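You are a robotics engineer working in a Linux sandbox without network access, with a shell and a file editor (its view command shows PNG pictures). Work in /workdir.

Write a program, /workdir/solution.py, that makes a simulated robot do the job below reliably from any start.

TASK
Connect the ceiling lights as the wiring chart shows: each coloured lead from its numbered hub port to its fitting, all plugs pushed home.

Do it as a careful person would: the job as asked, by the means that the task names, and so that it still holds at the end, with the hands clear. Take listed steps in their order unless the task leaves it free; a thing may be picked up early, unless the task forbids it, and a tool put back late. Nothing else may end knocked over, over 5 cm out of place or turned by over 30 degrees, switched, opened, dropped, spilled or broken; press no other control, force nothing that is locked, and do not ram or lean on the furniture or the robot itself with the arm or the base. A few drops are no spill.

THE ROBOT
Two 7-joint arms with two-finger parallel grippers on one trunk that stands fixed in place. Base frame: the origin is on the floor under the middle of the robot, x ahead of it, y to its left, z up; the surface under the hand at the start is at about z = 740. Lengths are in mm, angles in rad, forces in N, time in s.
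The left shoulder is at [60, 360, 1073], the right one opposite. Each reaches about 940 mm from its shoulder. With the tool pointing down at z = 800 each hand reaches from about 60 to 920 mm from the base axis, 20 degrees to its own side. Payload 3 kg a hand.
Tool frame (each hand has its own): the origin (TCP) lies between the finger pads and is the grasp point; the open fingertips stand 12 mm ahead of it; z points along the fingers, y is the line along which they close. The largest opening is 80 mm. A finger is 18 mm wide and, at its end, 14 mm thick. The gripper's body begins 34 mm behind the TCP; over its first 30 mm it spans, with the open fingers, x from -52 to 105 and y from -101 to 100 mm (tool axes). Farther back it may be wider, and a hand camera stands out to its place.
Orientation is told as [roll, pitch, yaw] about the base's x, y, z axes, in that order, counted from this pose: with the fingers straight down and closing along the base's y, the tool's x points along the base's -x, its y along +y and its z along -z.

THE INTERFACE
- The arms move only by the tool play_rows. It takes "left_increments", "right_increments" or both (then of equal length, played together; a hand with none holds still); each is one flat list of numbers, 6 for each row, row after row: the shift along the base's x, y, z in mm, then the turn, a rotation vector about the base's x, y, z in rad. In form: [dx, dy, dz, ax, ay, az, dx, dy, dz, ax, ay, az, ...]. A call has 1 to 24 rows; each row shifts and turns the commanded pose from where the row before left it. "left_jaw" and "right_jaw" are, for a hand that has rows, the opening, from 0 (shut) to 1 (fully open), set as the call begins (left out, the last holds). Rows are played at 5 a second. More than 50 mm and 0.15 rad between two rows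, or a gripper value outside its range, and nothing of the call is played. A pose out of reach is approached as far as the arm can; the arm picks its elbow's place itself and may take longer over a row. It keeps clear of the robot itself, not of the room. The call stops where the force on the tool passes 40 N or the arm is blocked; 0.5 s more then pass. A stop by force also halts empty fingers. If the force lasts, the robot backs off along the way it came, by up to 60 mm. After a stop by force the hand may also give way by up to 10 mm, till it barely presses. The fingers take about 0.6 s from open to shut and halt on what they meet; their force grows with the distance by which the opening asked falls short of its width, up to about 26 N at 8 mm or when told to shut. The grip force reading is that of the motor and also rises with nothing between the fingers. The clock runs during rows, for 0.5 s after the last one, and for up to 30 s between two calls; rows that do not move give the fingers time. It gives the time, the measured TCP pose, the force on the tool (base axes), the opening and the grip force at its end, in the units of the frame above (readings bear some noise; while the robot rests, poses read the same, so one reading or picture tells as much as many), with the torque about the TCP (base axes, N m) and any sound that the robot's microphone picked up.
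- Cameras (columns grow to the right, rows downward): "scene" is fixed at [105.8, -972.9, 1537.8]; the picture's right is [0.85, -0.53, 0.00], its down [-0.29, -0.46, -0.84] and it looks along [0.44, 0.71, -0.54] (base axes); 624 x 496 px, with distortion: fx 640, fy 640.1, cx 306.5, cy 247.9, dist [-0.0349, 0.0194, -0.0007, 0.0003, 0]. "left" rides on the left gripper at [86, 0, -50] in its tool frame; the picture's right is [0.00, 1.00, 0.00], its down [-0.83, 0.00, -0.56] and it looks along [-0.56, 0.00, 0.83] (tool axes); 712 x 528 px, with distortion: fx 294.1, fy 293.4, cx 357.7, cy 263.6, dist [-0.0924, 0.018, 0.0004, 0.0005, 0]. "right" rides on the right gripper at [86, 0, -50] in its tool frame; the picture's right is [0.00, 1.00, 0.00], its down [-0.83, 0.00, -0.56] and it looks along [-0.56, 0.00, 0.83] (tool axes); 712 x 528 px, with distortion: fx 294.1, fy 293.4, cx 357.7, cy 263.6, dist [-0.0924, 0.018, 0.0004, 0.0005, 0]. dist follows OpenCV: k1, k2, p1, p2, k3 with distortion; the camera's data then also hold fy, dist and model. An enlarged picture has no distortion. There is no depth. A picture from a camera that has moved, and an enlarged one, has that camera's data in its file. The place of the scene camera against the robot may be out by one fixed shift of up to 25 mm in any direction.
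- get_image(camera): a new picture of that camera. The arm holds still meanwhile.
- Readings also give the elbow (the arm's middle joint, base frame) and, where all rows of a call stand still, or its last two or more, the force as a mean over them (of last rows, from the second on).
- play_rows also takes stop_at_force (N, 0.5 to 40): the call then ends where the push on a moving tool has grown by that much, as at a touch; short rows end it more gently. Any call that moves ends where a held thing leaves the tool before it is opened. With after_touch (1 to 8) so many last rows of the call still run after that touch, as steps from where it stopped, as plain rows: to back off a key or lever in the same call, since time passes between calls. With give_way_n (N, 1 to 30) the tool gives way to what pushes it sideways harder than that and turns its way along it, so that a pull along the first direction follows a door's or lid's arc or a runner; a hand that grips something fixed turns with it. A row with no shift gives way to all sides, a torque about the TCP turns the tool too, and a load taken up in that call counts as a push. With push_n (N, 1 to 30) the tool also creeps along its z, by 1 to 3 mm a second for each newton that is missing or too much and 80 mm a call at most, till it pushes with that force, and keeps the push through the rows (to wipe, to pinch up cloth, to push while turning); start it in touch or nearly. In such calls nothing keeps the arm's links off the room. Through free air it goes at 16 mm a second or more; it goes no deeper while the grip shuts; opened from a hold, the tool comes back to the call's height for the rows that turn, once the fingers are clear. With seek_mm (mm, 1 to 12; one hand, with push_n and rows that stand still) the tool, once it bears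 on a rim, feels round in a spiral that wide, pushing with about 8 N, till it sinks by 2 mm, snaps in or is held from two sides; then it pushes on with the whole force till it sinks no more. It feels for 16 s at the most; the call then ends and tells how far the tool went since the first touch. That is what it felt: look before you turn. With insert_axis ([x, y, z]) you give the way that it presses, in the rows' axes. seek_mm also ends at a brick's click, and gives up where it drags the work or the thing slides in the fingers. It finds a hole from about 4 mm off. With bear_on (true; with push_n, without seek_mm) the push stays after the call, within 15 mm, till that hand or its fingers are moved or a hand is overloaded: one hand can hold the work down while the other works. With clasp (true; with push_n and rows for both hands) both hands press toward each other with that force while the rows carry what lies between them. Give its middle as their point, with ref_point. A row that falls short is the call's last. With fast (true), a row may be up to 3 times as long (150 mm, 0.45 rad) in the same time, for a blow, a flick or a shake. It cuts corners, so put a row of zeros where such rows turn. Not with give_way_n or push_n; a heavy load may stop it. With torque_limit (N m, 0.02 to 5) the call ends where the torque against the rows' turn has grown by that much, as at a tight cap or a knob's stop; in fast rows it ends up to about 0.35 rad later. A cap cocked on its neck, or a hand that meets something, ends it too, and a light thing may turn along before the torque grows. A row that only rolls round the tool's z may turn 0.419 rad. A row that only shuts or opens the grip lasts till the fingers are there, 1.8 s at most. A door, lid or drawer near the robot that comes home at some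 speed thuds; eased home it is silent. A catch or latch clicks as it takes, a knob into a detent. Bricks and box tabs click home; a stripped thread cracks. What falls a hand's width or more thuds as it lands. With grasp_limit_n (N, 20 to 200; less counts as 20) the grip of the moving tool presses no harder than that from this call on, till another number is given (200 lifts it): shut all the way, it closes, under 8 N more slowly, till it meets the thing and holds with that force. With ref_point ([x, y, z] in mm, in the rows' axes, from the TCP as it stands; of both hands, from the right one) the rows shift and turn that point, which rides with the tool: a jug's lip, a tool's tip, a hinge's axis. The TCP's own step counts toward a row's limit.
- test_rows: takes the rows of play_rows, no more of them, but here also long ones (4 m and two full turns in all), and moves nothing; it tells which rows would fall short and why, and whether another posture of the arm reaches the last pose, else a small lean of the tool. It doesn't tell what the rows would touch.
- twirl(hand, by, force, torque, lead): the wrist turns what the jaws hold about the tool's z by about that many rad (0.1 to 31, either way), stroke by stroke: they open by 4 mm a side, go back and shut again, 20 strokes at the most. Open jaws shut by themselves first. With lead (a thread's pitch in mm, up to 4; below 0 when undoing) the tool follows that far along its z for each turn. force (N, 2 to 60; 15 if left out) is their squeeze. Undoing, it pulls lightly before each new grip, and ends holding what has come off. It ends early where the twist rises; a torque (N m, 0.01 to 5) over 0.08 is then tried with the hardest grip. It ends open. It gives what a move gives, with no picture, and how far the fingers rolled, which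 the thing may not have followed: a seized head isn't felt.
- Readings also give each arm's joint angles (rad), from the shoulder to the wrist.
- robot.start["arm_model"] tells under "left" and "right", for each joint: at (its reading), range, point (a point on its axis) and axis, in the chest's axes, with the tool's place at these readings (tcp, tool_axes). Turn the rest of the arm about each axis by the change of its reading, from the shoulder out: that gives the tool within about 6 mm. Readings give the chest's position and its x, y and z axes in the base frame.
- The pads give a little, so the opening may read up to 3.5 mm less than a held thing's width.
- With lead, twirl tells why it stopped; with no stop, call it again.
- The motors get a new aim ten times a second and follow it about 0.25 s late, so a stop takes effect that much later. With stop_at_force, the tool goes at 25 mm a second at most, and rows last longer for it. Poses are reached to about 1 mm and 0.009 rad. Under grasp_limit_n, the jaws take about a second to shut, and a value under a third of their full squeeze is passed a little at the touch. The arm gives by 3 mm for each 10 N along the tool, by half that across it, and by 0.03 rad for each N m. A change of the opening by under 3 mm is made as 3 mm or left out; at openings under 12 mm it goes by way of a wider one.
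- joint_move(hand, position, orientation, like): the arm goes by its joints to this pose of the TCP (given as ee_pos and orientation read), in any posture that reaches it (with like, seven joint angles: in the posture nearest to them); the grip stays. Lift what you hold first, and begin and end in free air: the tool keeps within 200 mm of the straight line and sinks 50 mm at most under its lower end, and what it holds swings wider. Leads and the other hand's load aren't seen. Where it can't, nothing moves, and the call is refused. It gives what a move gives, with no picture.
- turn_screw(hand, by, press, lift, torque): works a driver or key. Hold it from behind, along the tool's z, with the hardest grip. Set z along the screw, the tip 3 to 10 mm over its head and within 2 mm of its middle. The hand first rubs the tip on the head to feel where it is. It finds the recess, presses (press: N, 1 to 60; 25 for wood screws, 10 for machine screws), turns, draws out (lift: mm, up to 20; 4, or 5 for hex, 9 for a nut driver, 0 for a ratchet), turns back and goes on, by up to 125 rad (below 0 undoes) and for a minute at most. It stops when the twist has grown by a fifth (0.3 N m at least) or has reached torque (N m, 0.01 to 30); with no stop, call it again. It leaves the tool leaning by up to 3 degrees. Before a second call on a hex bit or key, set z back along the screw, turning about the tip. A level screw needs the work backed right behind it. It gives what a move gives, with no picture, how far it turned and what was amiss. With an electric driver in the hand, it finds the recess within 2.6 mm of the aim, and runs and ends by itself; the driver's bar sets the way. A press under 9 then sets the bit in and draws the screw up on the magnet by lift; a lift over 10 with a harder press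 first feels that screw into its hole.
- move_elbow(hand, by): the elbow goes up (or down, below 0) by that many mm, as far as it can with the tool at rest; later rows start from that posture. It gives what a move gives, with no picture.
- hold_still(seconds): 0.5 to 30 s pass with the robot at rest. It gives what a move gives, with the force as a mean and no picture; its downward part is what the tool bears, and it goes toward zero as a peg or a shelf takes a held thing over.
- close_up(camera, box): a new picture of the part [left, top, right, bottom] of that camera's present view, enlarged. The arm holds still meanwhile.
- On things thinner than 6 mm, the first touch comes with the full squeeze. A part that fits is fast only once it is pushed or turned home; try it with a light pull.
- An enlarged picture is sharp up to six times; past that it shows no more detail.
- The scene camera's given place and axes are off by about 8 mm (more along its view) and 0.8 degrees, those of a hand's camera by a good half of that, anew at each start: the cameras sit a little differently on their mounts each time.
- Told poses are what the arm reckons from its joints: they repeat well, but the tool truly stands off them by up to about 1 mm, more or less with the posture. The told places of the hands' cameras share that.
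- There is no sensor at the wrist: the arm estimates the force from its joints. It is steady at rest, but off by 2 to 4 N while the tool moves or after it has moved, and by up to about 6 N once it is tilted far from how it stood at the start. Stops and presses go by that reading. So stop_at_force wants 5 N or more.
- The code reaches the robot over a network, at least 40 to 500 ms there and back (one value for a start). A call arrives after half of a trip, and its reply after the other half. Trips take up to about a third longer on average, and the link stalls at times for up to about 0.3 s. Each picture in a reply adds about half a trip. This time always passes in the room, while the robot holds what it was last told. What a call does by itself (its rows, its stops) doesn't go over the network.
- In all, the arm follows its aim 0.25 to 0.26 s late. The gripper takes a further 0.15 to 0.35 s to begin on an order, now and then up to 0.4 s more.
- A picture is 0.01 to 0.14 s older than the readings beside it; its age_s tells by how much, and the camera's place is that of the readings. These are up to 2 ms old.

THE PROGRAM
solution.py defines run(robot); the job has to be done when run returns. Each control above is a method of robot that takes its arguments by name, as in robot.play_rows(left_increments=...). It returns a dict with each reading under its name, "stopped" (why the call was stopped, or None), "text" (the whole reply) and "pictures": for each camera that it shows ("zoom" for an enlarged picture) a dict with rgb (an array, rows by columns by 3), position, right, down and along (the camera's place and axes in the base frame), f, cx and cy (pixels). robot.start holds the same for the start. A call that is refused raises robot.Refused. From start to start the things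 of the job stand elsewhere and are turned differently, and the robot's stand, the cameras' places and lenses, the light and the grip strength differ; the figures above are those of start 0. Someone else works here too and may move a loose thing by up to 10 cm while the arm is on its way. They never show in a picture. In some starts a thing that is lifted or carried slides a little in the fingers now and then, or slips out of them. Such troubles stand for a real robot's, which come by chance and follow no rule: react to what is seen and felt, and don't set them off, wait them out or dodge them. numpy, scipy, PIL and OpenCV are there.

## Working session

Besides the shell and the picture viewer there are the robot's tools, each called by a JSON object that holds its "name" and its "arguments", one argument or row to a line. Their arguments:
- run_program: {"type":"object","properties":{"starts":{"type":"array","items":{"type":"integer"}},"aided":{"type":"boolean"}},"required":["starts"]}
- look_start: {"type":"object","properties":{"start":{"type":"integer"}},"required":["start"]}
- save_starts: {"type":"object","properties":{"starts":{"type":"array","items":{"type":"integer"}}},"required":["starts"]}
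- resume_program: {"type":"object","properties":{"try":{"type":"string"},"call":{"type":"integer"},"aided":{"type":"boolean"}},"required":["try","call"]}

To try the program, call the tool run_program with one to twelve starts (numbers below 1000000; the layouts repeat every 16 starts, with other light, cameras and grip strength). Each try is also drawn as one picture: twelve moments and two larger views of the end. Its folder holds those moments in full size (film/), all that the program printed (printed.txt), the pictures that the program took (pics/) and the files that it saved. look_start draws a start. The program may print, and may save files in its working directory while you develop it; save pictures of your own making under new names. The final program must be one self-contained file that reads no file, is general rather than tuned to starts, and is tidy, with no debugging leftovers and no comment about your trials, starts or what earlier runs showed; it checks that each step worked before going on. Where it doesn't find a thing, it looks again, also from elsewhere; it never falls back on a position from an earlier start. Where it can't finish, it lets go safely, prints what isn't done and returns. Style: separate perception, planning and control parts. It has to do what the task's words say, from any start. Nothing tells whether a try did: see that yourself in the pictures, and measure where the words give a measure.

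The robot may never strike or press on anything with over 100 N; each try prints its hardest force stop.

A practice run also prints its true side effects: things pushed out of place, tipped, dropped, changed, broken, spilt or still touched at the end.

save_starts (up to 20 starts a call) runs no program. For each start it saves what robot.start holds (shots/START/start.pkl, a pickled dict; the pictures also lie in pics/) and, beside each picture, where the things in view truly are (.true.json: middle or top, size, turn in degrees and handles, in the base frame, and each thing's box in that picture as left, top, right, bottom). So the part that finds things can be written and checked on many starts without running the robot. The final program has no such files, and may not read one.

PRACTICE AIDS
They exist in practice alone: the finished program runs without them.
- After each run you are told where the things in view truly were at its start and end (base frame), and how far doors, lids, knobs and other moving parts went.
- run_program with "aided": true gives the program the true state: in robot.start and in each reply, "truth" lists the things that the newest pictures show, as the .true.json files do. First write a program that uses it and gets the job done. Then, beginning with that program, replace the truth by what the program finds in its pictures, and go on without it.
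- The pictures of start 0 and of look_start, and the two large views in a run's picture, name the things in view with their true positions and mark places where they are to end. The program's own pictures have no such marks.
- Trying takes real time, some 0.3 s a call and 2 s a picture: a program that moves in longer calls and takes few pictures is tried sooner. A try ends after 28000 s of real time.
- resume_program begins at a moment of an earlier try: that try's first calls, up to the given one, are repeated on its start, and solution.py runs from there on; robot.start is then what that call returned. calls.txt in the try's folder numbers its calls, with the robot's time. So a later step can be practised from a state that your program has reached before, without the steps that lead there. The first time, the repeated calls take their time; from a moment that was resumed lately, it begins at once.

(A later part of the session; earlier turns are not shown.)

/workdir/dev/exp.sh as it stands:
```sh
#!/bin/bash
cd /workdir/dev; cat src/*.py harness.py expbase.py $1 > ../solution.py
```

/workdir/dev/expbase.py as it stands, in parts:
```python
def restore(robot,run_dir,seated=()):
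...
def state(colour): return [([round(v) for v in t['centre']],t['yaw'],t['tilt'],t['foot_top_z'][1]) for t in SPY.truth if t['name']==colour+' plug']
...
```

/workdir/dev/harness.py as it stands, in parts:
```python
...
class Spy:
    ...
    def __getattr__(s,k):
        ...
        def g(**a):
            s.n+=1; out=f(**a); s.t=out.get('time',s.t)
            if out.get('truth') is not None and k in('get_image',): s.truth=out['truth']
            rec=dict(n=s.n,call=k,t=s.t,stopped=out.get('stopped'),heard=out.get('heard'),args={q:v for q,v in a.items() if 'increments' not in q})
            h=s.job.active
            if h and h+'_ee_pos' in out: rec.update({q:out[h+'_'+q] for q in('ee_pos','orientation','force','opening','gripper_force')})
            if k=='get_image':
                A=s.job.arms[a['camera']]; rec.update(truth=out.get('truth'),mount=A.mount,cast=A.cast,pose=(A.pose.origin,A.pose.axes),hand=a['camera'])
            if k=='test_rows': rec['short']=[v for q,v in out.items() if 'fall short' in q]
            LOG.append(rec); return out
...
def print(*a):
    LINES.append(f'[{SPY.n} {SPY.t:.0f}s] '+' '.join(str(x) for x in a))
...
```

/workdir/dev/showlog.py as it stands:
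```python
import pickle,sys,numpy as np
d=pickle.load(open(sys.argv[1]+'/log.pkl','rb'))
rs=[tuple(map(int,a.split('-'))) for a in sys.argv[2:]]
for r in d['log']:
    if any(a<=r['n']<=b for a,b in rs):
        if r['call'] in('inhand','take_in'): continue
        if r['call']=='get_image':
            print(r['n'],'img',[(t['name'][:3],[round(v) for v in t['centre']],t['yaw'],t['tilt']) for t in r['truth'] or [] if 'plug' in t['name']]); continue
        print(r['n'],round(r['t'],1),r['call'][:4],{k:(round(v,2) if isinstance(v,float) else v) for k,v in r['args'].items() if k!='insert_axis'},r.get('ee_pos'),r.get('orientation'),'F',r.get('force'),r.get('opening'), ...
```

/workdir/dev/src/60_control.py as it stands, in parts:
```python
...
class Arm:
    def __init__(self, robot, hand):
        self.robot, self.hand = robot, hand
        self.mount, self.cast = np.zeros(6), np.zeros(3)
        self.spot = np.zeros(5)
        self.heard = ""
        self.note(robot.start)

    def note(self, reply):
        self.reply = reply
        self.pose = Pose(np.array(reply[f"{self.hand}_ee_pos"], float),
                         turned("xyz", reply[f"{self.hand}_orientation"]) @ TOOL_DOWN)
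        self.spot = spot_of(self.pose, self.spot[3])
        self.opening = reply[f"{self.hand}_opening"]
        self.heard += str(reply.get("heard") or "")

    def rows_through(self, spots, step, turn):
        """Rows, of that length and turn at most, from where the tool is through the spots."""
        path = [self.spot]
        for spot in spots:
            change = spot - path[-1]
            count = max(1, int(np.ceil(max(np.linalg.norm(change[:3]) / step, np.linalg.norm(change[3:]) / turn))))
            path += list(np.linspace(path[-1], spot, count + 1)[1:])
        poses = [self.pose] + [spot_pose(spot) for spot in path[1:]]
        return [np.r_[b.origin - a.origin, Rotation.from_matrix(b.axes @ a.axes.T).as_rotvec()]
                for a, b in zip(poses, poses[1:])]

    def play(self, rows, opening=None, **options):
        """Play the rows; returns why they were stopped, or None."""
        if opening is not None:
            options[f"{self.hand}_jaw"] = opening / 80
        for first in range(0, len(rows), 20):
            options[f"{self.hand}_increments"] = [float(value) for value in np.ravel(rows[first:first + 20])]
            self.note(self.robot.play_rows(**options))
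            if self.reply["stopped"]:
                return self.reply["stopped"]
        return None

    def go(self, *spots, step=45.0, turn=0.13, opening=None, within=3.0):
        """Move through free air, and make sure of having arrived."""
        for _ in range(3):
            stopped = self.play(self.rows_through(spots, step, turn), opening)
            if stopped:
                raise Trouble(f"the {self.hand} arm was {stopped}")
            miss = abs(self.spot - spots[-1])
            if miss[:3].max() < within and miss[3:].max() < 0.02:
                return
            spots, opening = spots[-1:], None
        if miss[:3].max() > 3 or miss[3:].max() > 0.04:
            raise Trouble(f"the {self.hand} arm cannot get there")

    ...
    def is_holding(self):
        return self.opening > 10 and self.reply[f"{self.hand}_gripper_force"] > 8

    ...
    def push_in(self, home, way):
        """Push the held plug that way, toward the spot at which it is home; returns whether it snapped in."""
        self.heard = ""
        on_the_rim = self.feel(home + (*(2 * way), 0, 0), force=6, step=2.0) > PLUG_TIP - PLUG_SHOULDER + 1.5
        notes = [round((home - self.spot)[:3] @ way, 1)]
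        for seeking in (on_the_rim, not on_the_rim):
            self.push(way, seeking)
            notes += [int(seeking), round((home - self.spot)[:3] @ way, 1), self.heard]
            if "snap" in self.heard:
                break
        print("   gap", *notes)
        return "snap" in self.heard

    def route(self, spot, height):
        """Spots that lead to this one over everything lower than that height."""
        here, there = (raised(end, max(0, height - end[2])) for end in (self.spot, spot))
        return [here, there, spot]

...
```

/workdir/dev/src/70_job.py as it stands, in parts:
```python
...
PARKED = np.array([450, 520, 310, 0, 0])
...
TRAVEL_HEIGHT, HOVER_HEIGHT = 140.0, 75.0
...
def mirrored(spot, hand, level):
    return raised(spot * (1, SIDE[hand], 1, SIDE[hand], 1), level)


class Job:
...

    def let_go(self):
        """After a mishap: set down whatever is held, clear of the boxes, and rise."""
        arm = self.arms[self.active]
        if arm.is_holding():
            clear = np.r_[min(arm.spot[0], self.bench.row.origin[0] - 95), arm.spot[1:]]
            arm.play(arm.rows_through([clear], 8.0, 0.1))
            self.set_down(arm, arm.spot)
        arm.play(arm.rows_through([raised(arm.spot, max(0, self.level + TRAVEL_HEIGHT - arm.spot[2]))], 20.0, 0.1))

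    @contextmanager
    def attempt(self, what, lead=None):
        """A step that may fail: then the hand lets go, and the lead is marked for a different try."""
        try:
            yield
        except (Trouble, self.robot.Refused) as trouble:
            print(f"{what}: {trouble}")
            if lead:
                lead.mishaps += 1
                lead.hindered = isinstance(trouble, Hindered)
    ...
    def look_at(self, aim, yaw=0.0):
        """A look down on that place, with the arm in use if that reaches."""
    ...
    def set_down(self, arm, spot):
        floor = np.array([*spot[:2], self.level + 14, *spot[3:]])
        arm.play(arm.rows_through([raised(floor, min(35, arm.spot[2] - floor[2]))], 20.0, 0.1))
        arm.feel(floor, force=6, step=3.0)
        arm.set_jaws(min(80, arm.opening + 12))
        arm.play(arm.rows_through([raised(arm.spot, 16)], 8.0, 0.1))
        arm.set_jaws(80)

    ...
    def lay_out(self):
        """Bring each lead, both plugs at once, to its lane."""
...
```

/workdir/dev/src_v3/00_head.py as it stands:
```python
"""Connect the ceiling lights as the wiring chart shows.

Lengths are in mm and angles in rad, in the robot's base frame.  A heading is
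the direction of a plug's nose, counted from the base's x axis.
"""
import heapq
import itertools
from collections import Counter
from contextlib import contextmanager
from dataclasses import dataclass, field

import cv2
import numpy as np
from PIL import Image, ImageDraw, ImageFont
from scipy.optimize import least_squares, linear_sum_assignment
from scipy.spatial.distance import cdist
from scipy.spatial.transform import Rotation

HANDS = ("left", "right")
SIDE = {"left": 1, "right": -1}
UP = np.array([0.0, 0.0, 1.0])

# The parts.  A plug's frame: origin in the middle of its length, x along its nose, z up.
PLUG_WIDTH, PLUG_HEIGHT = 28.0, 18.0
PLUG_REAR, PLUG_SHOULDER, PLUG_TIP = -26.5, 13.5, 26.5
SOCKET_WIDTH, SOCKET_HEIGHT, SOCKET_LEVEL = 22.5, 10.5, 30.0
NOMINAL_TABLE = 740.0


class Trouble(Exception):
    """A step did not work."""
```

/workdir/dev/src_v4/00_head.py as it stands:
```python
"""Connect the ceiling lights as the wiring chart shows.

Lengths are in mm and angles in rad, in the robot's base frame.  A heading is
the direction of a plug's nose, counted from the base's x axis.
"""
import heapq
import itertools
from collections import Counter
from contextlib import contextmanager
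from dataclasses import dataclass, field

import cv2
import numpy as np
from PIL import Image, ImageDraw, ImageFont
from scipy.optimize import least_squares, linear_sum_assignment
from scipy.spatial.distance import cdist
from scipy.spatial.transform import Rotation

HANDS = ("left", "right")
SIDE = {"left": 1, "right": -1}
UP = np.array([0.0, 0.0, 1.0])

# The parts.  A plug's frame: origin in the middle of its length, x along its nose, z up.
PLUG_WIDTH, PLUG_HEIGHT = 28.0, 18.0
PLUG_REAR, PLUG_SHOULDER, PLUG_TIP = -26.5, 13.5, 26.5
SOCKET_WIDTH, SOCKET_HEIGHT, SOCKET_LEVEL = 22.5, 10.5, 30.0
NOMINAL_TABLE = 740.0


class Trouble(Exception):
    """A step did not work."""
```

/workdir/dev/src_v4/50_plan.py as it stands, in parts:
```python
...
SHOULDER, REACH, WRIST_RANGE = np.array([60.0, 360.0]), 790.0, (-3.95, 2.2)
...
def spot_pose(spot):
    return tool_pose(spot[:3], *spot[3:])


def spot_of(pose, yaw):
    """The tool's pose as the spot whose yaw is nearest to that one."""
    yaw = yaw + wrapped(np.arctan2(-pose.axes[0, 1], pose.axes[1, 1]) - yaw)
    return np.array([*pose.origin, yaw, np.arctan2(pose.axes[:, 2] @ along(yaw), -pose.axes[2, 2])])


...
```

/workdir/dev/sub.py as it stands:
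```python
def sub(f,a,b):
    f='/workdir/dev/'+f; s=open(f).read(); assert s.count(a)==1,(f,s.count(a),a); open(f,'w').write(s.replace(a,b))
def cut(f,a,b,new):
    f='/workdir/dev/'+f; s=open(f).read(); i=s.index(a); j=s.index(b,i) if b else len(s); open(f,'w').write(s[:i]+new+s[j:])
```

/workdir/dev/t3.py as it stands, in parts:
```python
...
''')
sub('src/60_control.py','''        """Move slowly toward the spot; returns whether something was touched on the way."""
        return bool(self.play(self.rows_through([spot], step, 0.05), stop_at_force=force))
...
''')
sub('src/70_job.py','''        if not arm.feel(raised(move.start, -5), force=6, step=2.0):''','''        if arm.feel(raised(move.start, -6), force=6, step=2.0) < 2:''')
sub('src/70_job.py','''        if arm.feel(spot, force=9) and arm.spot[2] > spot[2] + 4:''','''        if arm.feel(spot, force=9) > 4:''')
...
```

```bash
cd /workdir/dev; cat > e.py <<'E'
def experiment(robot):
    job,L=restore(robot,'030_start57')
    job.active='right'; arm=job.arms['right']; arm.note(robot.start)
    like=[0.136, 0.021, 0.08, 2.227, -0.003, 0.894, 0.218]
    def J(): return [round(v,2) for v in arm.reply['right_joint angles']], [v for k,v in arm.reply.items() if 'out of reach' in k]
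    look=np.array([640,-300,900,0,-0.1])
    for y,yaw,tilt in ((-305,3.14,-0.6),(-305,3.14,-0.45),(-390,3.14,-0.65),(-20,3.14,-0.65),(-20,3.14,-0.45),(-305,-1.6,0.6),(-305,3.66,-0.6)):
        for upright in (0,1):
            end=np.array([735,y,885,yaw,tilt])
            try:
                if upright: arm.go(end*(1,1,1,1,0),end)
                else: arm.go(end)
                a=J()
                if upright: arm.go(end*(1,1,1,1,0),look)
                else: arm.go(look)
                print(y,yaw,tilt,upright,a,J())
            except Trouble as t:
                print(y,yaw,tilt,upright,'STUCK',J())
                arm.note(robot.joint_move(hand='right',position=[640,-300,950],orientation=[0,0.1,0],like=like)); arm.spot[3]=0; arm.go(look)
E
./exp.sh e.py
```

```text
(no output)
```

{"name": "resume_program", "arguments": {
  "try": "030_start57",
  "call": 125,
  "aided": true
}}

```text
start 57: the program ran to its end; ended at 438 s after 52 calls; force stops 0; side effects: none; picture: runs/033_start57/film.png
truly, at the start (base frame, mm): white lead middle [660.0, -302.0, 744.0]; white plug middle [668.0, -144.0, 749.0], turned 21.0 degrees; white plug middle [614.0, -165.0, 749.0], turned 21.0 degrees; red lead middle [846.0, -401.0, 744.0]; red plug middle [726.0, -308.0, 749.0], turned 77.0 degrees; red plug middle [716.0, -365.0, 749.0], turned 79.0 degrees; blue lead middle [795.0, 373.0, 744.0]; blue plug middle [674.0, 417.0, 749.0], turned 55.0 degrees; blue plug middle [640.0, 370.0, 749.0], turned 55.0 degrees; black lead middle [621.0, 253.0, 744.0]; black plug middle [669.0, 107.0, 749.0], turned -151.0 degrees; black plug middle [720.0, 135.0, 749.0], turned -151.0 degrees
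truly, at the end (base frame, mm): white lead middle [510.0, 228.0, 737.0]; white plug middle [652.0, 178.0, 749.0], turned -89.0 degrees; white plug middle [651.0, 206.0, 749.0], turned -90.0 degrees; red lead middle [845.0, -402.0, 744.0]; red plug middle [726.0, -308.0, 749.0], turned 77.0 degrees; red plug middle [710.0, -371.0, 749.0], turned 79.0 degrees; blue lead middle [795.0, 373.0, 744.0]; blue plug middle [674.0, 417.0, 749.0], turned 55.0 degrees; blue plug middle [640.0, 370.0, 749.0], turned 55.0 degrees; black lead middle [503.0, -192.0, 735.0]; black plug middle [652.0, -208.0, 749.0], turned -89.0 degrees; black plug middle [653.0, -180.0, 749.0], turned -91.0 degrees
[4 271s] -305 3.14 -0.6 0 ([-0.2, 0.56, 0.18, 1.97, -1.2, 0.06, -2.04], []) ([0.05, 0.38, 0.05, 2.0, -0.01, 0.86, 0.11], [])
[8 285s] -305 3.14 -0.6 1 ([-0.04, 0.54, 0.01, 2.01, -1.0, -0.02, -2.17], []) ([0.03, 0.38, 0.07, 2.01, -0.02, 0.86, 0.11], [])
[12 297s] -305 3.14 -0.45 0 ([-0.36, 0.57, 0.4, 1.98, -0.83, 0.25, -2.44], []) ([0.05, 0.37, 0.06, 2.02, -0.01, 0.84, 0.11], [])
[16 311s] -305 3.14 -0.45 1 ([-0.29, 0.55, 0.33, 1.99, -0.75, 0.22, -2.49], []) ([0.04, 0.38, 0.06, 2.01, -0.01, 0.86, 0.12], [])
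[20 324s] -390 3.14 -0.65 0 ([-0.28, 0.58, 0.09, 1.95, -1.31, -0.09, -2.03], []) ([0.06, 0.38, 0.04, 2.01, -0.0, 0.85, 0.1], [])
[24 338s] -390 3.14 -0.65 1 ([-0.15, 0.56, -0.02, 2.05, -0.83, -0.15, -2.44], []) ([0.01, 0.38, 0.09, 2.0, -0.03, 0.86, 0.12], [])
[28 351s] -20 3.14 -0.65 0 ([0.23, 0.73, 0.27, 1.65, -1.24, 0.41, -1.69], []) ([0.04, 0.38, 0.07, 2.0, -0.01, 0.86, 0.11], [])
[32 365s] -20 3.14 -0.65 1 ([0.28, 0.72, 0.2, 1.65, -1.2, 0.39, -1.7], []) ([0.04, 0.37, 0.06, 2.01, -0.01, 0.86, 0.11], [])
[36 378s] -20 3.14 -0.45 0 ([0.12, 0.77, 0.43, 1.59, -0.93, 0.58, -2.04], []) ([0.03, 0.37, 0.07, 2.01, -0.02, 0.85, 0.12], [])
[40 392s] -20 3.14 -0.45 1 ([0.16, 0.76, 0.37, 1.61, -0.89, 0.55, -2.04], []) ([0.03, 0.38, 0.07, 2.0, -0.02, 0.86, 0.12], [])
[42 398s] -305 -1.6 0.6 0 ([0.59, 0.76, -0.47, 1.56, -0.3, 1.05, 1.98], []) ([0.02, 0.37, 0.08, 2.01, -0.01, 0.85, 0.1], [])
[44 407s] -305 -1.6 0.6 1 ([0.58, 0.76, -0.46, 1.56, -0.3, 1.05, 1.99], []) ([0.04, 0.37, 0.07, 2.02, -0.02, 0.84, 0.11], [])
[48 422s] -305 3.66 -0.6 0 ([-0.79, 0.79, 0.8, 1.99, -0.94, 0.14, -3.04], []) ([0.04, 0.37, 0.06, 2.01, -0.02, 0.85, 0.11], [])
[52 438s] -305 3.66 -0.6 1 ([-0.67, 0.7, 0.68, 2.04, -0.59, 0.05, -3.3], []) ([0.04, 0.38, 0.07, 2.01, -0.02, 0.85, 0.13], [])
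```

```bash
cd /workdir/dev; cp -r src src_v5; python - <<'E'
from sub import *
sub('src/60_control.py','''        self.heard = ""
        self.note(robot.start)
''','''        self.heard = ""
        self.usual_posture = [float(angle) for angle in robot.start[f"{hand}_joint angles"]]
        self.note(robot.start)
''')
sub('src/60_control.py','''        poses = [self.pose] + [spot_pose(spot) for spot in path[1:]]
        return [np.r_[b.origin - a.origin, Rotation.from_matrix(b.axes @ a.axes.T).as_rotvec()]
                for a, b in zip(poses, poses[1:])]
''','''        poses = [self.pose] + [spot_pose(spot) for spot in path[1:]]
        first, *rest = (np.r_[b.origin - a.origin, Rotation.from_matrix(b.axes @ a.axes.T).as_rotvec()]
                        for a, b in zip(poses, poses[1:]))
        parts = 1 + int(np.linalg.norm(first[3:]) / (turn + 0.015))  # the first row also takes out any roll
        return [first / parts] * parts + rest
''')
sub('src/60_control.py','''        """Play the rows; returns why they were stopped, or None."""''','''        """Play the rows as far as the arm can; returns why they were stopped, or None."""''')
sub('src/60_control.py','''            if self.reply["stopped"]:
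                return self.reply["stopped"]
        return None
''','''            if self.reply["stopped"] or "out of reach" in self.reply["text"]:
                break
        return self.reply["stopped"]
''')
sub('src/60_control.py','''                return
            spots, opening = spots[-1:], None
''','''                return
            if miss[:3].max() > 20:
                break
            spots, opening = spots[-1:], None
''')
sub('src/60_control.py','''    def route(self, spot, height):''','''    def wrist_may_have_flipped(self):
        """Rows cannot bring back a wrist that has bent through its straight position."""
        return self.reply[f"{self.hand}_joint angles"][5] < 0.1

    def unwind(self, position):
        """Go there by the joints, into the usual posture with the tool straight down."""
        self.spot[3] = 0.0
        self.note(self.robot.joint_move(hand=self.hand, position=[float(value) for value in position],
                                        orientation=[0.0, 0.0, 0.0], like=self.usual_posture))

    def route(self, spot, height):''')
cut('src/70_job.py','    def let_go(self):','    @contextmanager\n    def attempt','''    def let_go(self):
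        """After a mishap: set down whatever is held, clear of the boxes, rise and get the wrist in order."""
        arm = self.arms[self.active]
        with suppress(self.robot.Refused):
            if arm.is_holding():
                clear = np.r_[min(arm.spot[0], self.bench.row.origin[0] - 95), arm.spot[1:]]
                arm.play(arm.rows_through([clear], 8.0, 0.1))
                self.set_down(arm, arm.spot)
            arm.play(arm.rows_through(arm.route(arm.spot, self.level + TRAVEL_HEIGHT)[:1], 20.0, 0.1))
            if arm.wrist_may_have_flipped():
                arm.play(arm.rows_through([arm.spot + (-80, 0, 80, 0, 0)], 20.0, 0.1))
                arm.unwind(mirrored(PARKED, self.active, self.level)[:3])

''')
sub('src/00_head.py','import contextmanager','import contextmanager, suppress')
sub('src/60_control.py','''        self.spot[3] = 0.0
        self.note(self.robot.joint_move(hand=self.hand, position=[float(value) for value in position],
                                        orientation=[0.0, 0.0, 0.0], like=self.usual_posture))
''','''        self.note(self.robot.joint_move(hand=self.hand, position=[float(value) for value in position],
                                        orientation=[0.0, 0.0, 0.0], like=self.usual_posture))
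        self.spot = spot_of(self.pose, 0.0)
''')
sub('harness.py',"""            if k=='get_image':
""","""            if h and h+'_joint angles' in out: rec['joints']=out[h+'_joint angles']
            if k=='play_rows': rec['short']=[v for q,v in out.items() if 'out of reach' in q]
            if k=='play_rows' and rec['short']: print('   REACH',rec['short'][0].replace(': ',' '))
            if k=='get_image':
""")
E
cd /workdir; grep -h "gap\|no snap" runs/030*/lines.txt | cut -c1-150; dev/sl.sh 030_start55 030_start58 030_start63 | cut -c1-2200
```

```text
[193 422s]    gap 11.3 0 11.2  1 -2.2 snap
[221 484s]    gap 11.5 0 -1.7 snap
[251 550s]    gap 11.3 0 0.3 snap
[271 591s]    gap 10.4 0 -0.9 snap
[311 672s]    gap 11.4 0 11.2  1 1.5 
[311 672s]    no snap
[316 681s]    gap 9.5 0 -2.2 snap
[337 729s]    gap 10.7 0 10.5  1 -1.3 
[337 729s]    no snap
[342 738s]    gap 5.5 0 -2.5 snap
[385 819s]    gap 11.6 0 -0.0 snap
[403 852s]    gap 7.5 0 -0.3 snap
[222 474s]    gap 4.4 0 -0.9 snap
[242 517s]    gap 4.4 0 -0.9 snap
[272 582s]    gap 7.0 0 -0.9 snap
[302 647s]    gap 10.3 0 9.8  1 3.9 
[302 647s]    no snap
[307 655s]    gap 11.1 0 -0.2 snap
[338 718s]    gap 11.4 0 11.3  1 1.1 
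[338 718s]    no snap
[344 734s]    gap 11.7 0 11.6  1 2.2 
[344 734s]    no snap
[350 750s]    gap 11.9 0 11.8  1 3.1 
[350 750s]    no snap
[375 805s]    gap 11.8 0 11.7  1 -1.4 snap
[394 842s]    gap 10.4 0 -1.3 snap
[434 922s]    gap 13.1 1 4.4  0 -0.2 snap
[454 963s]    gap 14.3 1 0.9 snap
[179 397s]    gap 10.3 0 -1.0 snap
[199 439s]    gap 8.0 0 -2.6 snap
[229 507s]    gap 11.1 0 -0.0 snap
[249 548s]    gap 6.8 0 -1.2 snap
[280 610s]    gap 7.4 0 -1.5 snap
[300 648s]    gap 6.8 0 -1.4 snap
[330 707s]    gap 7.0 0 -1.1 snap
[351 752s]    gap 12.3 0 12.2  1 -1.3 snap
== 030_start55
[35] gather black [702.87, 17.53, 769.84, 0.0, 0.0] [-26. 8.] [45] carry black to [652. 28. 750.] [61] gather white [603.73, -149.34, 769.84, 0.0, 0.0] [26. -4.] [71] carry white to [652. 193. 750.] [89] carry black to [ 652. -192. 750.] [106] gather red [723.77, -307.46, 771.96, 0.0, 0.3] [-19. 13.] [115] gather red [729.08, -244.06, 771.96, 0.0, 0.3] [-17. -16.] [124] carry red to [652. 83. 750.] [143] gather blue [635.02, 406.85, 769.84, 0.0, 0.0] [ 8. 26.] [152] carry blue to [652. -82. 750.] [170] free red [649.21, 61.37, 769.84, 0.0, 0.0] [ -0. -26.] [179] insert red the exit sign [636.08, 98.55, 758.56, -3.19, -0.45] [193] gap 11.3 0 11.2 1 -2.2 snap [199] free red [626.95, 145.82, 769.84, 1.05, 0.0] [ -9. -24.] [208] insert red port 2 [609.75, 124.28, 758.56, -3.56, -0.45] [221] gap 11.5 0 -1.7 snap [228] free blue [646.41, -103.33, 769.84, 0.0, 0.0] [ -0. -26.] [238] insert blue the presence sensor [639.67, -120.58, 758.56, 3.12, -0.45] [251] gap 11.3 0 0.3 snap [258] insert blue port 3 [655.36, -73.23, 758.56, 3.87, -0.45] [271] gap 10.4 0 -0.9 snap [279] free white [648.76, 171.39, 769.84, 0.0, 0.0] [ -0. -26.] [288] free white [647.71, 212.87, 769.84, 0.0, 0.0] [ 1. 26.] [297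] insert white port 1 [636.31, 175.65, 758.56, -3.01, -0.45] [311] gap 11.4 0 11.2 1 1.5  [311] no snap [316] gap 9.5 0 -2.2 snap [323] insert white the white downlight [658.12, 234.83, 758.56, -2.51, -0.45] [337] gap 10.7 0 10.5 1 -1.3  [337] no snap [342] gap 5.5 0 -2.5 snap [350] free black [647.37, -171.41, 769.84, 0.0, 0.0] [ 0. 26.] [359] insert black port 4 [639.36, -153.58, 758.56, 3.17, -0.45] [368] black lead: the right arm was stopped in row 1 (right hand): the held thing left the tool;  [372] insert black port 4 [648.73, -154.57, 758.56, 3.15, -0.45] [385] gap 11.6 0 -0.0 snap [391] insert black the black downlight [660.74, -233.96, 758.56, 2.75, -0.45] [403] gap 7.5 0 -0.3 snap [410] check the presence sensor -1.0 [412] check the black downlight -1.6 [414] check port 4 -1.8 [416] check port 3 -1.0 [418] check port 2 -0.9 [421] check port 1 -0.1 [423] check the white downlight 0.5 [425] check the exit sign -0.3 [429] All leads are connected. [429] BAD ['red the exit s
== 030_start58
[35] gather black [666.28, 100.37, 770.73, 0.0, 0.0] [-20. 17.] [45] carry black to [652. 84. 750.] [62] gather white [669.03, -112.69, 770.73, 0.0, 0.0] [-27. -2.] [72] gather white [727.43, -117.44, 772.85, 0.0, 0.3] [-52. 3.] [81] carry white to [652. 194. 750.] [99] carry black to [ 652. -191. 750.] [117] gather blue [722.78, 316.56, 772.85, 0.0, 0.3] [-19. -13.] [126] gather blue [706.87, 310.35, 770.73, 0.0, 0.0] [ -4. -10.] [135] gather blue [729.0, 260.21, 772.85, 0.0, 0.3] [-24. -11.] [144] gather blue [704.29, 244.43, 770.73, 0.0, 0.0] [ 4. 23.] [153] carry blue to [652. -81. 750.] [172] gather red [657.5, -433.1, 770.73, 1.05, 0.0] [11. 26.] [181] carry red to [652. 84. 750.] [199] free red [647.05, 106.7, 770.73, 0.0, 0.0] [-0. 26.] [209] insert red the exit sign [638.52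, 122.15, 759.45, -3.1, -0.45] [222] gap 4.4 0 -0.9 snap [229] insert red port 2 [658.98, 77.55, 759.45, -3.9, -0.45] [242] gap 4.4 0 -0.9 snap [249] free blue [651.18, -60.55, 770.73, 0.0, 0.0] [ 0. 26.] [258] insert blue the presence sensor [631.55, -96.47, 759.45, 3.2, -0.45] [272] gap 7.0 0 -0.9 snap [279] free blue [619.89, -136.45, 770.73, 0.0, 0.0] [-11. 24.] [288] insert blue port 3 [601.1, -116.23, 759.45, 3.62, -0.45] [302] gap 10.3 0 9.8 1 3.9  [302] no snap [307] gap 11.1 0 -0.2 snap [315] free white [647.12, 173.31, 770.73, 0.0, 0.0] [ 0. -26.] [324] insert white port 1 [640.47, 155.85, 759.45, -3.25, -0.45] [338] gap 11.4 0 11.3 1 1.1  [338] no snap [344] gap 11.7 0 11.6 1 2.2  [344] no snap [350] gap 11.9 0 11.8 1 3.1  [350] no snap [351] white lead: the plug did not go home [361] insert white port 1 [680.15, 78.23, 759.45, -3.12, -0.45] [375] gap 11.8 0 11.7 1 -1.4 snap [381] insert white the white downlight [671.75, 231.44, 759.45, -2.61, -0.45] [394] gap 10.4 0 -1.3 snap [402] free black [647.45, -167.58, 770.73, 0.0, 0.0] [ 1. 26.] [411] free black [647.16, -204.88, 770.73, 0.0, 0.0] [ 1. -14.] [420] insert black port 4 [647.27, -161.53, 759.45, 3.08, -0.45] [434] gap 13.1 1 4.4 0 -0.2 snap [441] insert black the black downlight [729.46, -213.27, 759.45, 2.77, -0.45] [454] gap 14.3 1 0.9 snap [460] check the presence sensor -2.0 [462] check the black downlight -2.3 
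== 030_start63
[36] gather black [650.28, 117.04, 770.51, 0.0, 0.0] [-26. 2.] [45] carry black to [ 652. -193. 750.] [63] gather white [702.73, -100.48, 770.51, 0.0, 0.0] [-40. 9.] [72] gather white [753.47, -60.69, 773.49, 3.14, -0.6] [-59. -13.] [83] carry white to [652. 192. 750.] [102] gather blue [661.12, 372.54, 770.51, 1.05, 0.0] [14. 23.] [111] carry blue to [652. -83. 750.] [130] gather red [736.56, -453.69, 770.51, 0.52, 0.0] [-17. 21.] [139] carry red to [652. 82. 750.] [157] free blue [649.95, -102.92, 770.51, 0.0, 0.0] [ 1. -26.] [166] insert blue the presence sensor [640.32, -123.39, 759.23, 3.12, -0.45] [179] gap 10.3 0 -1.0 snap [186] insert blue port 3 [643.17, -81.93, 759.23, 3.66, -0.45] [199] gap 8.0 0 -2.6 snap [206] free red [646.58, 61.96, 770.51, 0.0, 0.0] [ -1. -26.] [216] insert red the exit sign [637.61, 95.47, 759.23, -3.17, -0.45] [229] gap 11.1 0 -0.0 snap [236] insert red port 2 [638.46, 75.95, 759.23, -3.84, -0.45] [249] gap 6.8 0 -1.2 snap [257] free black [647.26, -172.74, 770.51, 1.57, 0.0] [-0. 26.] [266] insert black port 4 [638.74, -154.47, 759.23, 3.17, -0.45] [280] gap 7.4 0 -1.5 snap [287] insert black the black downlight [655.68, -223.72, 759.23, 2.76, -0.45] [300] gap 6.8 0 -1.4 snap [308] free white [651.1, 168.67, 770.51, 0.0, 0.0] [ 1. -26.] [317] insert white port 1 [644.08, 149.79, 759.23, -3.18, -0.45] [330] gap 7.0 0 -1.1 snap [337] insert white the white downlight [716.83, 201.62, 759.23, -2.55, -0.45] [351] gap 12.3 0 12.2 1 -1.3 snap [357] check the exit sign -1.1 [359] check the white downlight -0.5 [361] check port 1 -0.7 [363] check port 2 -1.1 [365] check port 3 -1.1 [368] check port 4 -0.9 [370] check the black downlight -1.3 [372] check the presence sensor -0.6 [376] All leads are connected. [376] ALL HOME 
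```

```bash
cd /workdir; grep -h " gap " runs/02[89]*/lines.txt | sed 's/^\[[0-9 s]*\] *gap//' | sort -n | awk '{printf "%s |", $0} END{print ""}'; diff dev/src_v4/60_control.py dev/src_v5/60_control.py; python dev/showlog.py runs/030_start58 331-351 | cut -c1-260; grep -n "inhand" runs/030_start58/lines.txt | sed -n 6,12p
```

```text
 3.7 0 -2.3 snap | 3.8 0 -1.3 snap | 3.8 0 -1.5 snap | 4.0 0 -2.1 snap | 4.0 0 -2.2 snap | 4.2 0 -1.4 snap | 4.3 0 -0.8 snap | 4.4 0 -1.3 snap | 4.7 0 -1.4 snap | 5.0 0 -0.6 snap | 5.0 0 -1.0 snap | 5.6 0 -0.0 snap | 5.6 0 -2.0 snap | 5.6 0 -2.5 snap | 5.9 0 -1.9 snap | 6.0 0 0.4 snap | 6.1 0 -1.9 snap | 6.2 0 -1.6 snap | 6.3 0 -1.6 snap | 6.4 0 -1.1 snap | 6.5 0 -1.0 snap | 6.6 0 -1.4 snap | 6.7 0 -0.9 snap | 6.8 0 -0.8 snap | 7.0 0 -0.4 snap | 7.0 0 -0.5 snap | 7.0 0 -0.9 snap | 7.0 0 -1.3 snap | 7.2 0 -0.9 snap | 7.3 0 -0.7 snap | 7.4 0 -0.8 snap | 7.4 0 -1.7 snap | 7.4 0 -1.9 snap | 7.5 0 -0.0 snap | 7.5 0 -1.3 snap | 7.5 0 -2.2 snap | 7.6 0 -1.7 snap | 7.9 0 -0.2 snap | 7.9 0 -0.4 snap | 7.9 0 -1.6 snap | 8.1 0 0.2 snap | 8.9 0 -2.8 snap | 9.0 0 -0.0 snap | 9.1 1 -1.8 snap | 9.1 1 -2.1 snap | 9.2 1 -2.3 snap | 9.3 1 -1.3 snap | 9.3 1 -2.0 snap | 9.3 1 -2.9 snap | 9.4 1 -1.4 snap | 9.4 1 -1.5 snap | 9.4 1 -2.1 snap | 9.5 1 -1.4 snap | 9.6 1 -1.9 snap | 9.7 1 2.4  0 2.0  | 9.8 1 -0.1  0 -2.5 snap | 9.8 1 -1.8 snap | 9.8 1 0.4 snap | 9.9 1 -0.1 snap | 9.9 1 -0.9 snap | 9.9 1 -1.5 snap | 9.9 1 1.6 snap | 10.0 1 -1.4 snap | 10.1 1 -0.5 snap | 10.1 1 -1.1 snap | 10.1 1 -1.2 snap | 10.3 1 -0.5 snap | 10.3 1 -0.9 snap | 10.3 1 -1.4 snap | 10.4 1 -0.8 snap | 10.4 1 -0.8 snap | 10.4 1 -1.1 snap | 10.4 1 0.7 snap | 10.5 1 -0.4 snap | 10.6 1 -0.7 snap | 10.6 1 -0.9 snap | 10.6 1 -1.0 snap | 10.6 1 1.1 snap | 10.6 1 1.3 snap | 10.6 1 1.5  0 -2.3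 snap | 10.6 1 4.0  0 3.5  | 10.7 1 -0.6 snap | 10.7 1 4.8  0 4.4  | 10.8 1 -0.9 snap | 10.8 1 -2.1 snap | 10.8 1 3.3  0 2.8  | 10.9 1 -0.7 snap | 10.9 1 -1.9 snap | 10.9 1 2.0  0 -1.1 snap | 10.9 1 2.7  0 -0.8 snap | 11.0 1 -0.4 snap | 11.0 1 -0.6 snap | 11.0 1 -1.0 snap | 11.1 1 -2.3 snap | 11.2 1 -0.2 snap | 11.3 1 -0.6 snap | 11.4 1 -0.2 snap | 11.4 1 4.0  0 -0.1 snap | 11.5 1 -0.2 snap | 11.5 1 4.3  0 0.2 snap | 11.6 1 -2.1 snap | 11.6 1 5.4  0 5.1  | 11.7 1 3.1  0 -1.1 snap | 11.8 1 -1.8 snap | 11.9 1 -1.5 snap | 11.9 1 5.0  0 4.7  | 11.9 1 5.5  0 5.3  | 12.1 1 -1.9 snap | 12.2 1 -0.7 snap | 12.2 1 -1.2 snap | 12.3 1 5.9  0 5.6  | 12.5 1 0.5 snap | 12.6 1 3.0  0 -1.1 snap | 12.7 1 -0.9 snap | 12.8 1 -0.6 snap | 13.0 1 -0.2 snap | 13.3 1 -0.1 snap | 13.4 1 0.4 snap | 13.5 1 -0.8 snap | 14.2 1 1.5 snap |
57,58c57,60
<         """Move slowly toward the spot; returns whether something was touched on the way."""
<         return bool(self.play(self.rows_through([spot], step, 0.05), stop_at_force=force))
---
>         """Move slowly toward the spot until something is touched; returns by how much the tool fell short."""
>         way = (spot - self.spot)[:3]
>         self.play(self.rows_through([spot], step, 0.05), stop_at_force=force)
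>         return (spot - self.spot)[:3] @ way / max(np.linalg.norm(way), 1)
78,79c80
<         self.feel(home + (*(2 * way), 0, 0), force=6, step=2.0)
<         on_the_rim = (home - self.spot)[:3] @ way > 9
---
>         on_the_rim = self.feel(home + (*(2 * way), 0, 0), force=6, step=2.0) > PLUG_TIP - PLUG_SHOULDER + 1.5
331 701.4 play {'left_jaw': 0.0} [640.9, 154.8, 758.7] [-0.002, 0.456, 3.033] F [-0.3, 3.4, -0.5] 27.3 33.7   
332 702.8 play {} [640.9, 155.2, 812.4] [0.009, 0.454, 3.039] F [0.9, 1.3, -1.4] 27.3 33.0   
333 704.8 play {} [700.5, 77.6, 780.9] [-0.006, 0.452, 3.138] F [1.4, 0.5, 1.2] 27.3 32.9   
334 img [('whi', [715, 78, 771], -90.0, 90), ('whi', [682, 235, 749], -71.0, 90), ('red', [761, 26, 770], -90.0, 90), ('red', [761, 297, 770], -90.0, 90), ('blu', [761, -297, 770], -90.0, 90), ('blu', [761, -26, 770], -90.0, 89), ('bla', [652, -207, 749], -86.
335 706.9 play {} [726.8, 79.1, 780.5] [0.004, 0.522, -3.14] F [0.7, 2.6, -1.1] 27.3 33.2   
336 708.8 play {'stop_at_force': 6} [734.0, 78.9, 780.6] [0.002, 0.522, -3.142] F [0.6, 2.5, -0.3] 27.3 32.7 stopped in row 7 (left hand): the force on the tool changed by as much as was asked; the commanded pose now li  
337 711.4 play {'push_n': 25} [734.1, 78.5, 780.4] [0.0, 0.518, 3.141] F [-24.4, 7.7, 4.1] 27.3 32.9   
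338 717.8 play {'push_n': 20, 'seek_mm': 5} [744.3, 78.3, 778.1] [0.0, 0.494, 3.129] F [4.4, 0.9, -1.7] 27.3 32.7 stopped in row 10 (left hand): it sank and bears again, or is held from two sides; the commanded pose is now t  
339 720.0 play {} [699.2, 78.4, 780.8] [0.001, 0.525, -3.14] F [2.9, -0.5, -0.3] 27.3 32.9   
340 img [('whi', [714, 78, 772], -90.0, 94), ('whi', [684, 239, 749], -61.0, 90), ('red', [761, 26, 770], -90.0, 90), ('red', [761, 297, 770], -90.0, 90), ('blu', [761, -297, 770], -90.0, 90), ('blu', [761, -26, 770], -90.0, 89), ('bla', [652, -207, 749], -86.
341 722.1 play {} [725.5, 78.7, 781.2] [0.003, 0.534, -3.14] F [-0.5, 2.5, -2.6] 27.3 32.8   
342 724.1 play {'stop_at_force': 6} [733.7, 78.7, 780.3] [-0.007, 0.536, 3.138] F [-0.4, 2.5, -1.5] 27.3 32.9 stopped in row 7 (left hand): the force on the tool changed by as much as was asked; the commanded pose now li  
343 726.7 play {'push_n': 25} [733.8, 78.4, 780.2] [-0.007, 0.534, 3.138] F [-24.3, 6.7, 2.0] 27.3 33.0   
344 734.0 play {'push_n': 20, 'seek_mm': 5} [743.2, 78.6, 778.1] [-0.002, 0.496, 3.126] F [1.1, 0.9, -1.4] 27.3 33.2 stopped in row 10 (left hand): it sank and bears again, or is held from two sides; the commanded pose is now t  
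345 736.1 play {} [701.2, 78.3, 780.8] [-0.005, 0.533, -3.142] F [2.4, 2.3, -0.3] 27.3 33.3   
346 img [('whi', [716, 79, 772], -90.0, 94), ('whi', [684, 239, 749], -58.0, 90), ('red', [761, 26, 770], -90.0, 90), ('red', [761, 297, 770], -90.0, 90), ('blu', [761, -297, 770], -90.0, 90), ('blu', [761, -26, 770], -90.0, 89), ('bla', [652, -207, 749], -86.
347 738.2 play {} [726.4, 78.5, 779.9] [0.0, 0.548, -3.138] F [-0.2, 0.8, -0.1] 27.3 32.7   
348 740.2 play {'stop_at_force': 6} [733.7, 78.4, 780.3] [0.0, 0.546, 3.136] F [0.8, 1.8, 0.6] 27.3 32.7 stopped in row 7 (left hand): the force on the tool changed by as much as was asked; the commanded pose now li  
349 742.8 play {'push_n': 25} [733.8, 78.0, 780.2] [-0.004, 0.542, 3.138] F [-23.6, 6.1, 3.9] 27.3 32.4   
350 749.6 play {'push_n': 20, 'seek_mm': 5} [742.5, 79.9, 777.6] [-0.004, 0.513, 3.089] F [0.9, -0.4, -0.6] 27.3 33.3 stopped in row 10 (left hand): it sank and bears again, or is held from two sides; the commanded pose is now t  
351 751.8 play {} [700.9, 78.3, 780.4] [-0.009, 0.545, 3.136] F [3.4, 2.1, -0.5] 27.3 32.5   
34:[334 705s]    inhand fit ([-0.5, 0.1, -1.9], 4) 1.85 true ([-0.5, 0.4, -1.0], 0)
37:[340 720s]    inhand fit ([-0.2, -0.2, 0.1], 1) 1.86 true ([-0.5, -0.5, 0.9], -4)
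40:[346 736s]    inhand fit ([-0.2, 0.5, 0.0], 0) 1.87 true ([-0.4, 0.7, 0.7], -4)
45:[371 790s]    inhand fit ([-0.8, -0.6, -1.6], 4) 1.85 true ([-1.7, -0.8, -0.7], 0)
48:[391 836s]    inhand fit ([-0.3, -0.2, -0.7], 4) 1.87 true ([-0.6, 0.1, -0.0], 0)
53:[430 908s]    inhand fit ([-0.6, -0.3, 0.9], -2) 1.59 true ([0.8, -0.3, 1.5], -4)
56:[451 952s]    inhand fit ([3.0, -0.7, -1.3], 1) 1.58 true ([4.5, -0.1, -0.1], 0)
```

```bash
cd /workdir/dev; python - <<'E'
from sub import *
sub('src/60_control.py','''force=6, step=2.0) > PLUG_TIP - PLUG_SHOULDER + 1.5''','''force=6, step=2.0) > PLUG_TIP - PLUG_SHOULDER - 2''')
sub('src/60_control.py','''for seeking in (on_the_rim, not on_the_rim):''','''for seeking in (True, False) if on_the_rim else (False, True, False):''')
E
cat > e.py <<'E'
def experiment(robot):
    job,L=restore(robot,'030_start57')
    job.active='right'; arm=job.arms['right']; arm.spot[3]=3.14; arm.note(robot.start)
    for k in range(2):
        with job.attempt('look',L['red']):
            job.look_at((715,-356))
        print(arm.spot.round(2), arm.reply['right_joint angles'])
    job.lay_out()
    print([state(c) for c in L])
E
./exp.sh e.py
```

```text
(no output)
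```

{"name": "resume_program", "arguments": {
  "try": "030_start57",
  "call": 134,
  "aided": true
}}

```text
start 57: the program ran to its end; ended at 430 s after 63 calls; force stops 0; side effects: none; picture: runs/034_start57/film.png
truly, at the start (base frame, mm): white lead middle [660.0, -302.0, 744.0]; white plug middle [668.0, -144.0, 749.0], turned 21.0 degrees; white plug middle [614.0, -165.0, 749.0], turned 21.0 degrees; red lead middle [846.0, -401.0, 744.0]; red plug middle [726.0, -308.0, 749.0], turned 77.0 degrees; red plug middle [716.0, -365.0, 749.0], turned 79.0 degrees; blue lead middle [795.0, 373.0, 744.0]; blue plug middle [674.0, 417.0, 749.0], turned 55.0 degrees; blue plug middle [640.0, 370.0, 749.0], turned 55.0 degrees; black lead middle [621.0, 253.0, 744.0]; black plug middle [669.0, 107.0, 749.0], turned -151.0 degrees; black plug middle [720.0, 135.0, 749.0], turned -151.0 degrees
truly, at the end (base frame, mm): white lead middle [510.0, 228.0, 737.0]; white plug middle [652.0, 178.0, 749.0], turned -89.0 degrees; white plug middle [651.0, 206.0, 749.0], turned -90.0 degrees; red lead middle [518.0, 117.0, 741.0]; red plug middle [656.0, 68.0, 749.0], turned -89.0 degrees; red plug middle [652.0, 96.0, 750.0], turned -90.0 degrees; blue lead middle [534.0, -147.0, 745.0]; blue plug middle [654.0, -97.0, 749.0], turned -87.0 degrees; blue plug middle [655.0, -67.0, 749.0], turned -95.0 degrees; black lead middle [503.0, -192.0, 735.0]; black plug middle [652.0, -208.0, 749.0], turned -89.0 degrees; black plug middle [653.0, -180.0, 749.0], turned -91.0 degrees; wiring chart middle [1042.0, 93.0, 873.0], turned -107.0 degrees
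[1 280s]    REACH row 4 (row 4 joint 5, 6 at its end (1 is at the shoulder); short by 1.0 mm and 0.052 rad)
[1 280s] look: the right arm cannot get there
[4 286s] [ 450.1 -519.9 1050.4    0.    -0. ] [0.49, -0.531, -0.826, 2.485, -0.431, 1.075, -0.047]
[6 289s] [ 6.948e+02 -3.555e+02  8.946e+02 -0.000e+00 -1.000e-01] [0.581, 0.63, -0.656, 1.773, 0.438, 0.997, -0.262]
[22 327s] carry red to [653.  82. 750.]
[40 374s] gather blue [647.04, 366.13, 770.1, 1.05, 0.0] [16. 22.]
[49 394s] carry blue to [652. -83. 750.]
[63 430s] [[([652, 178, 749], -89.0, 90, 758.0), ([651, 206, 749], -90.0, 90, 758.0)], [([656, 68, 749], -89.0, 90, 758.0), ([652, 96, 750], -90.0, 87, 760.0)], [([675, 417, 749], 58.0, 90, 758.0), ([656, 391, 749], 48.0, 90, 758.0)], [([652, -208, 749], -89.0, 90, 758.0), ([653, -180, 749], -91.0, 90, 758.0)]]
```

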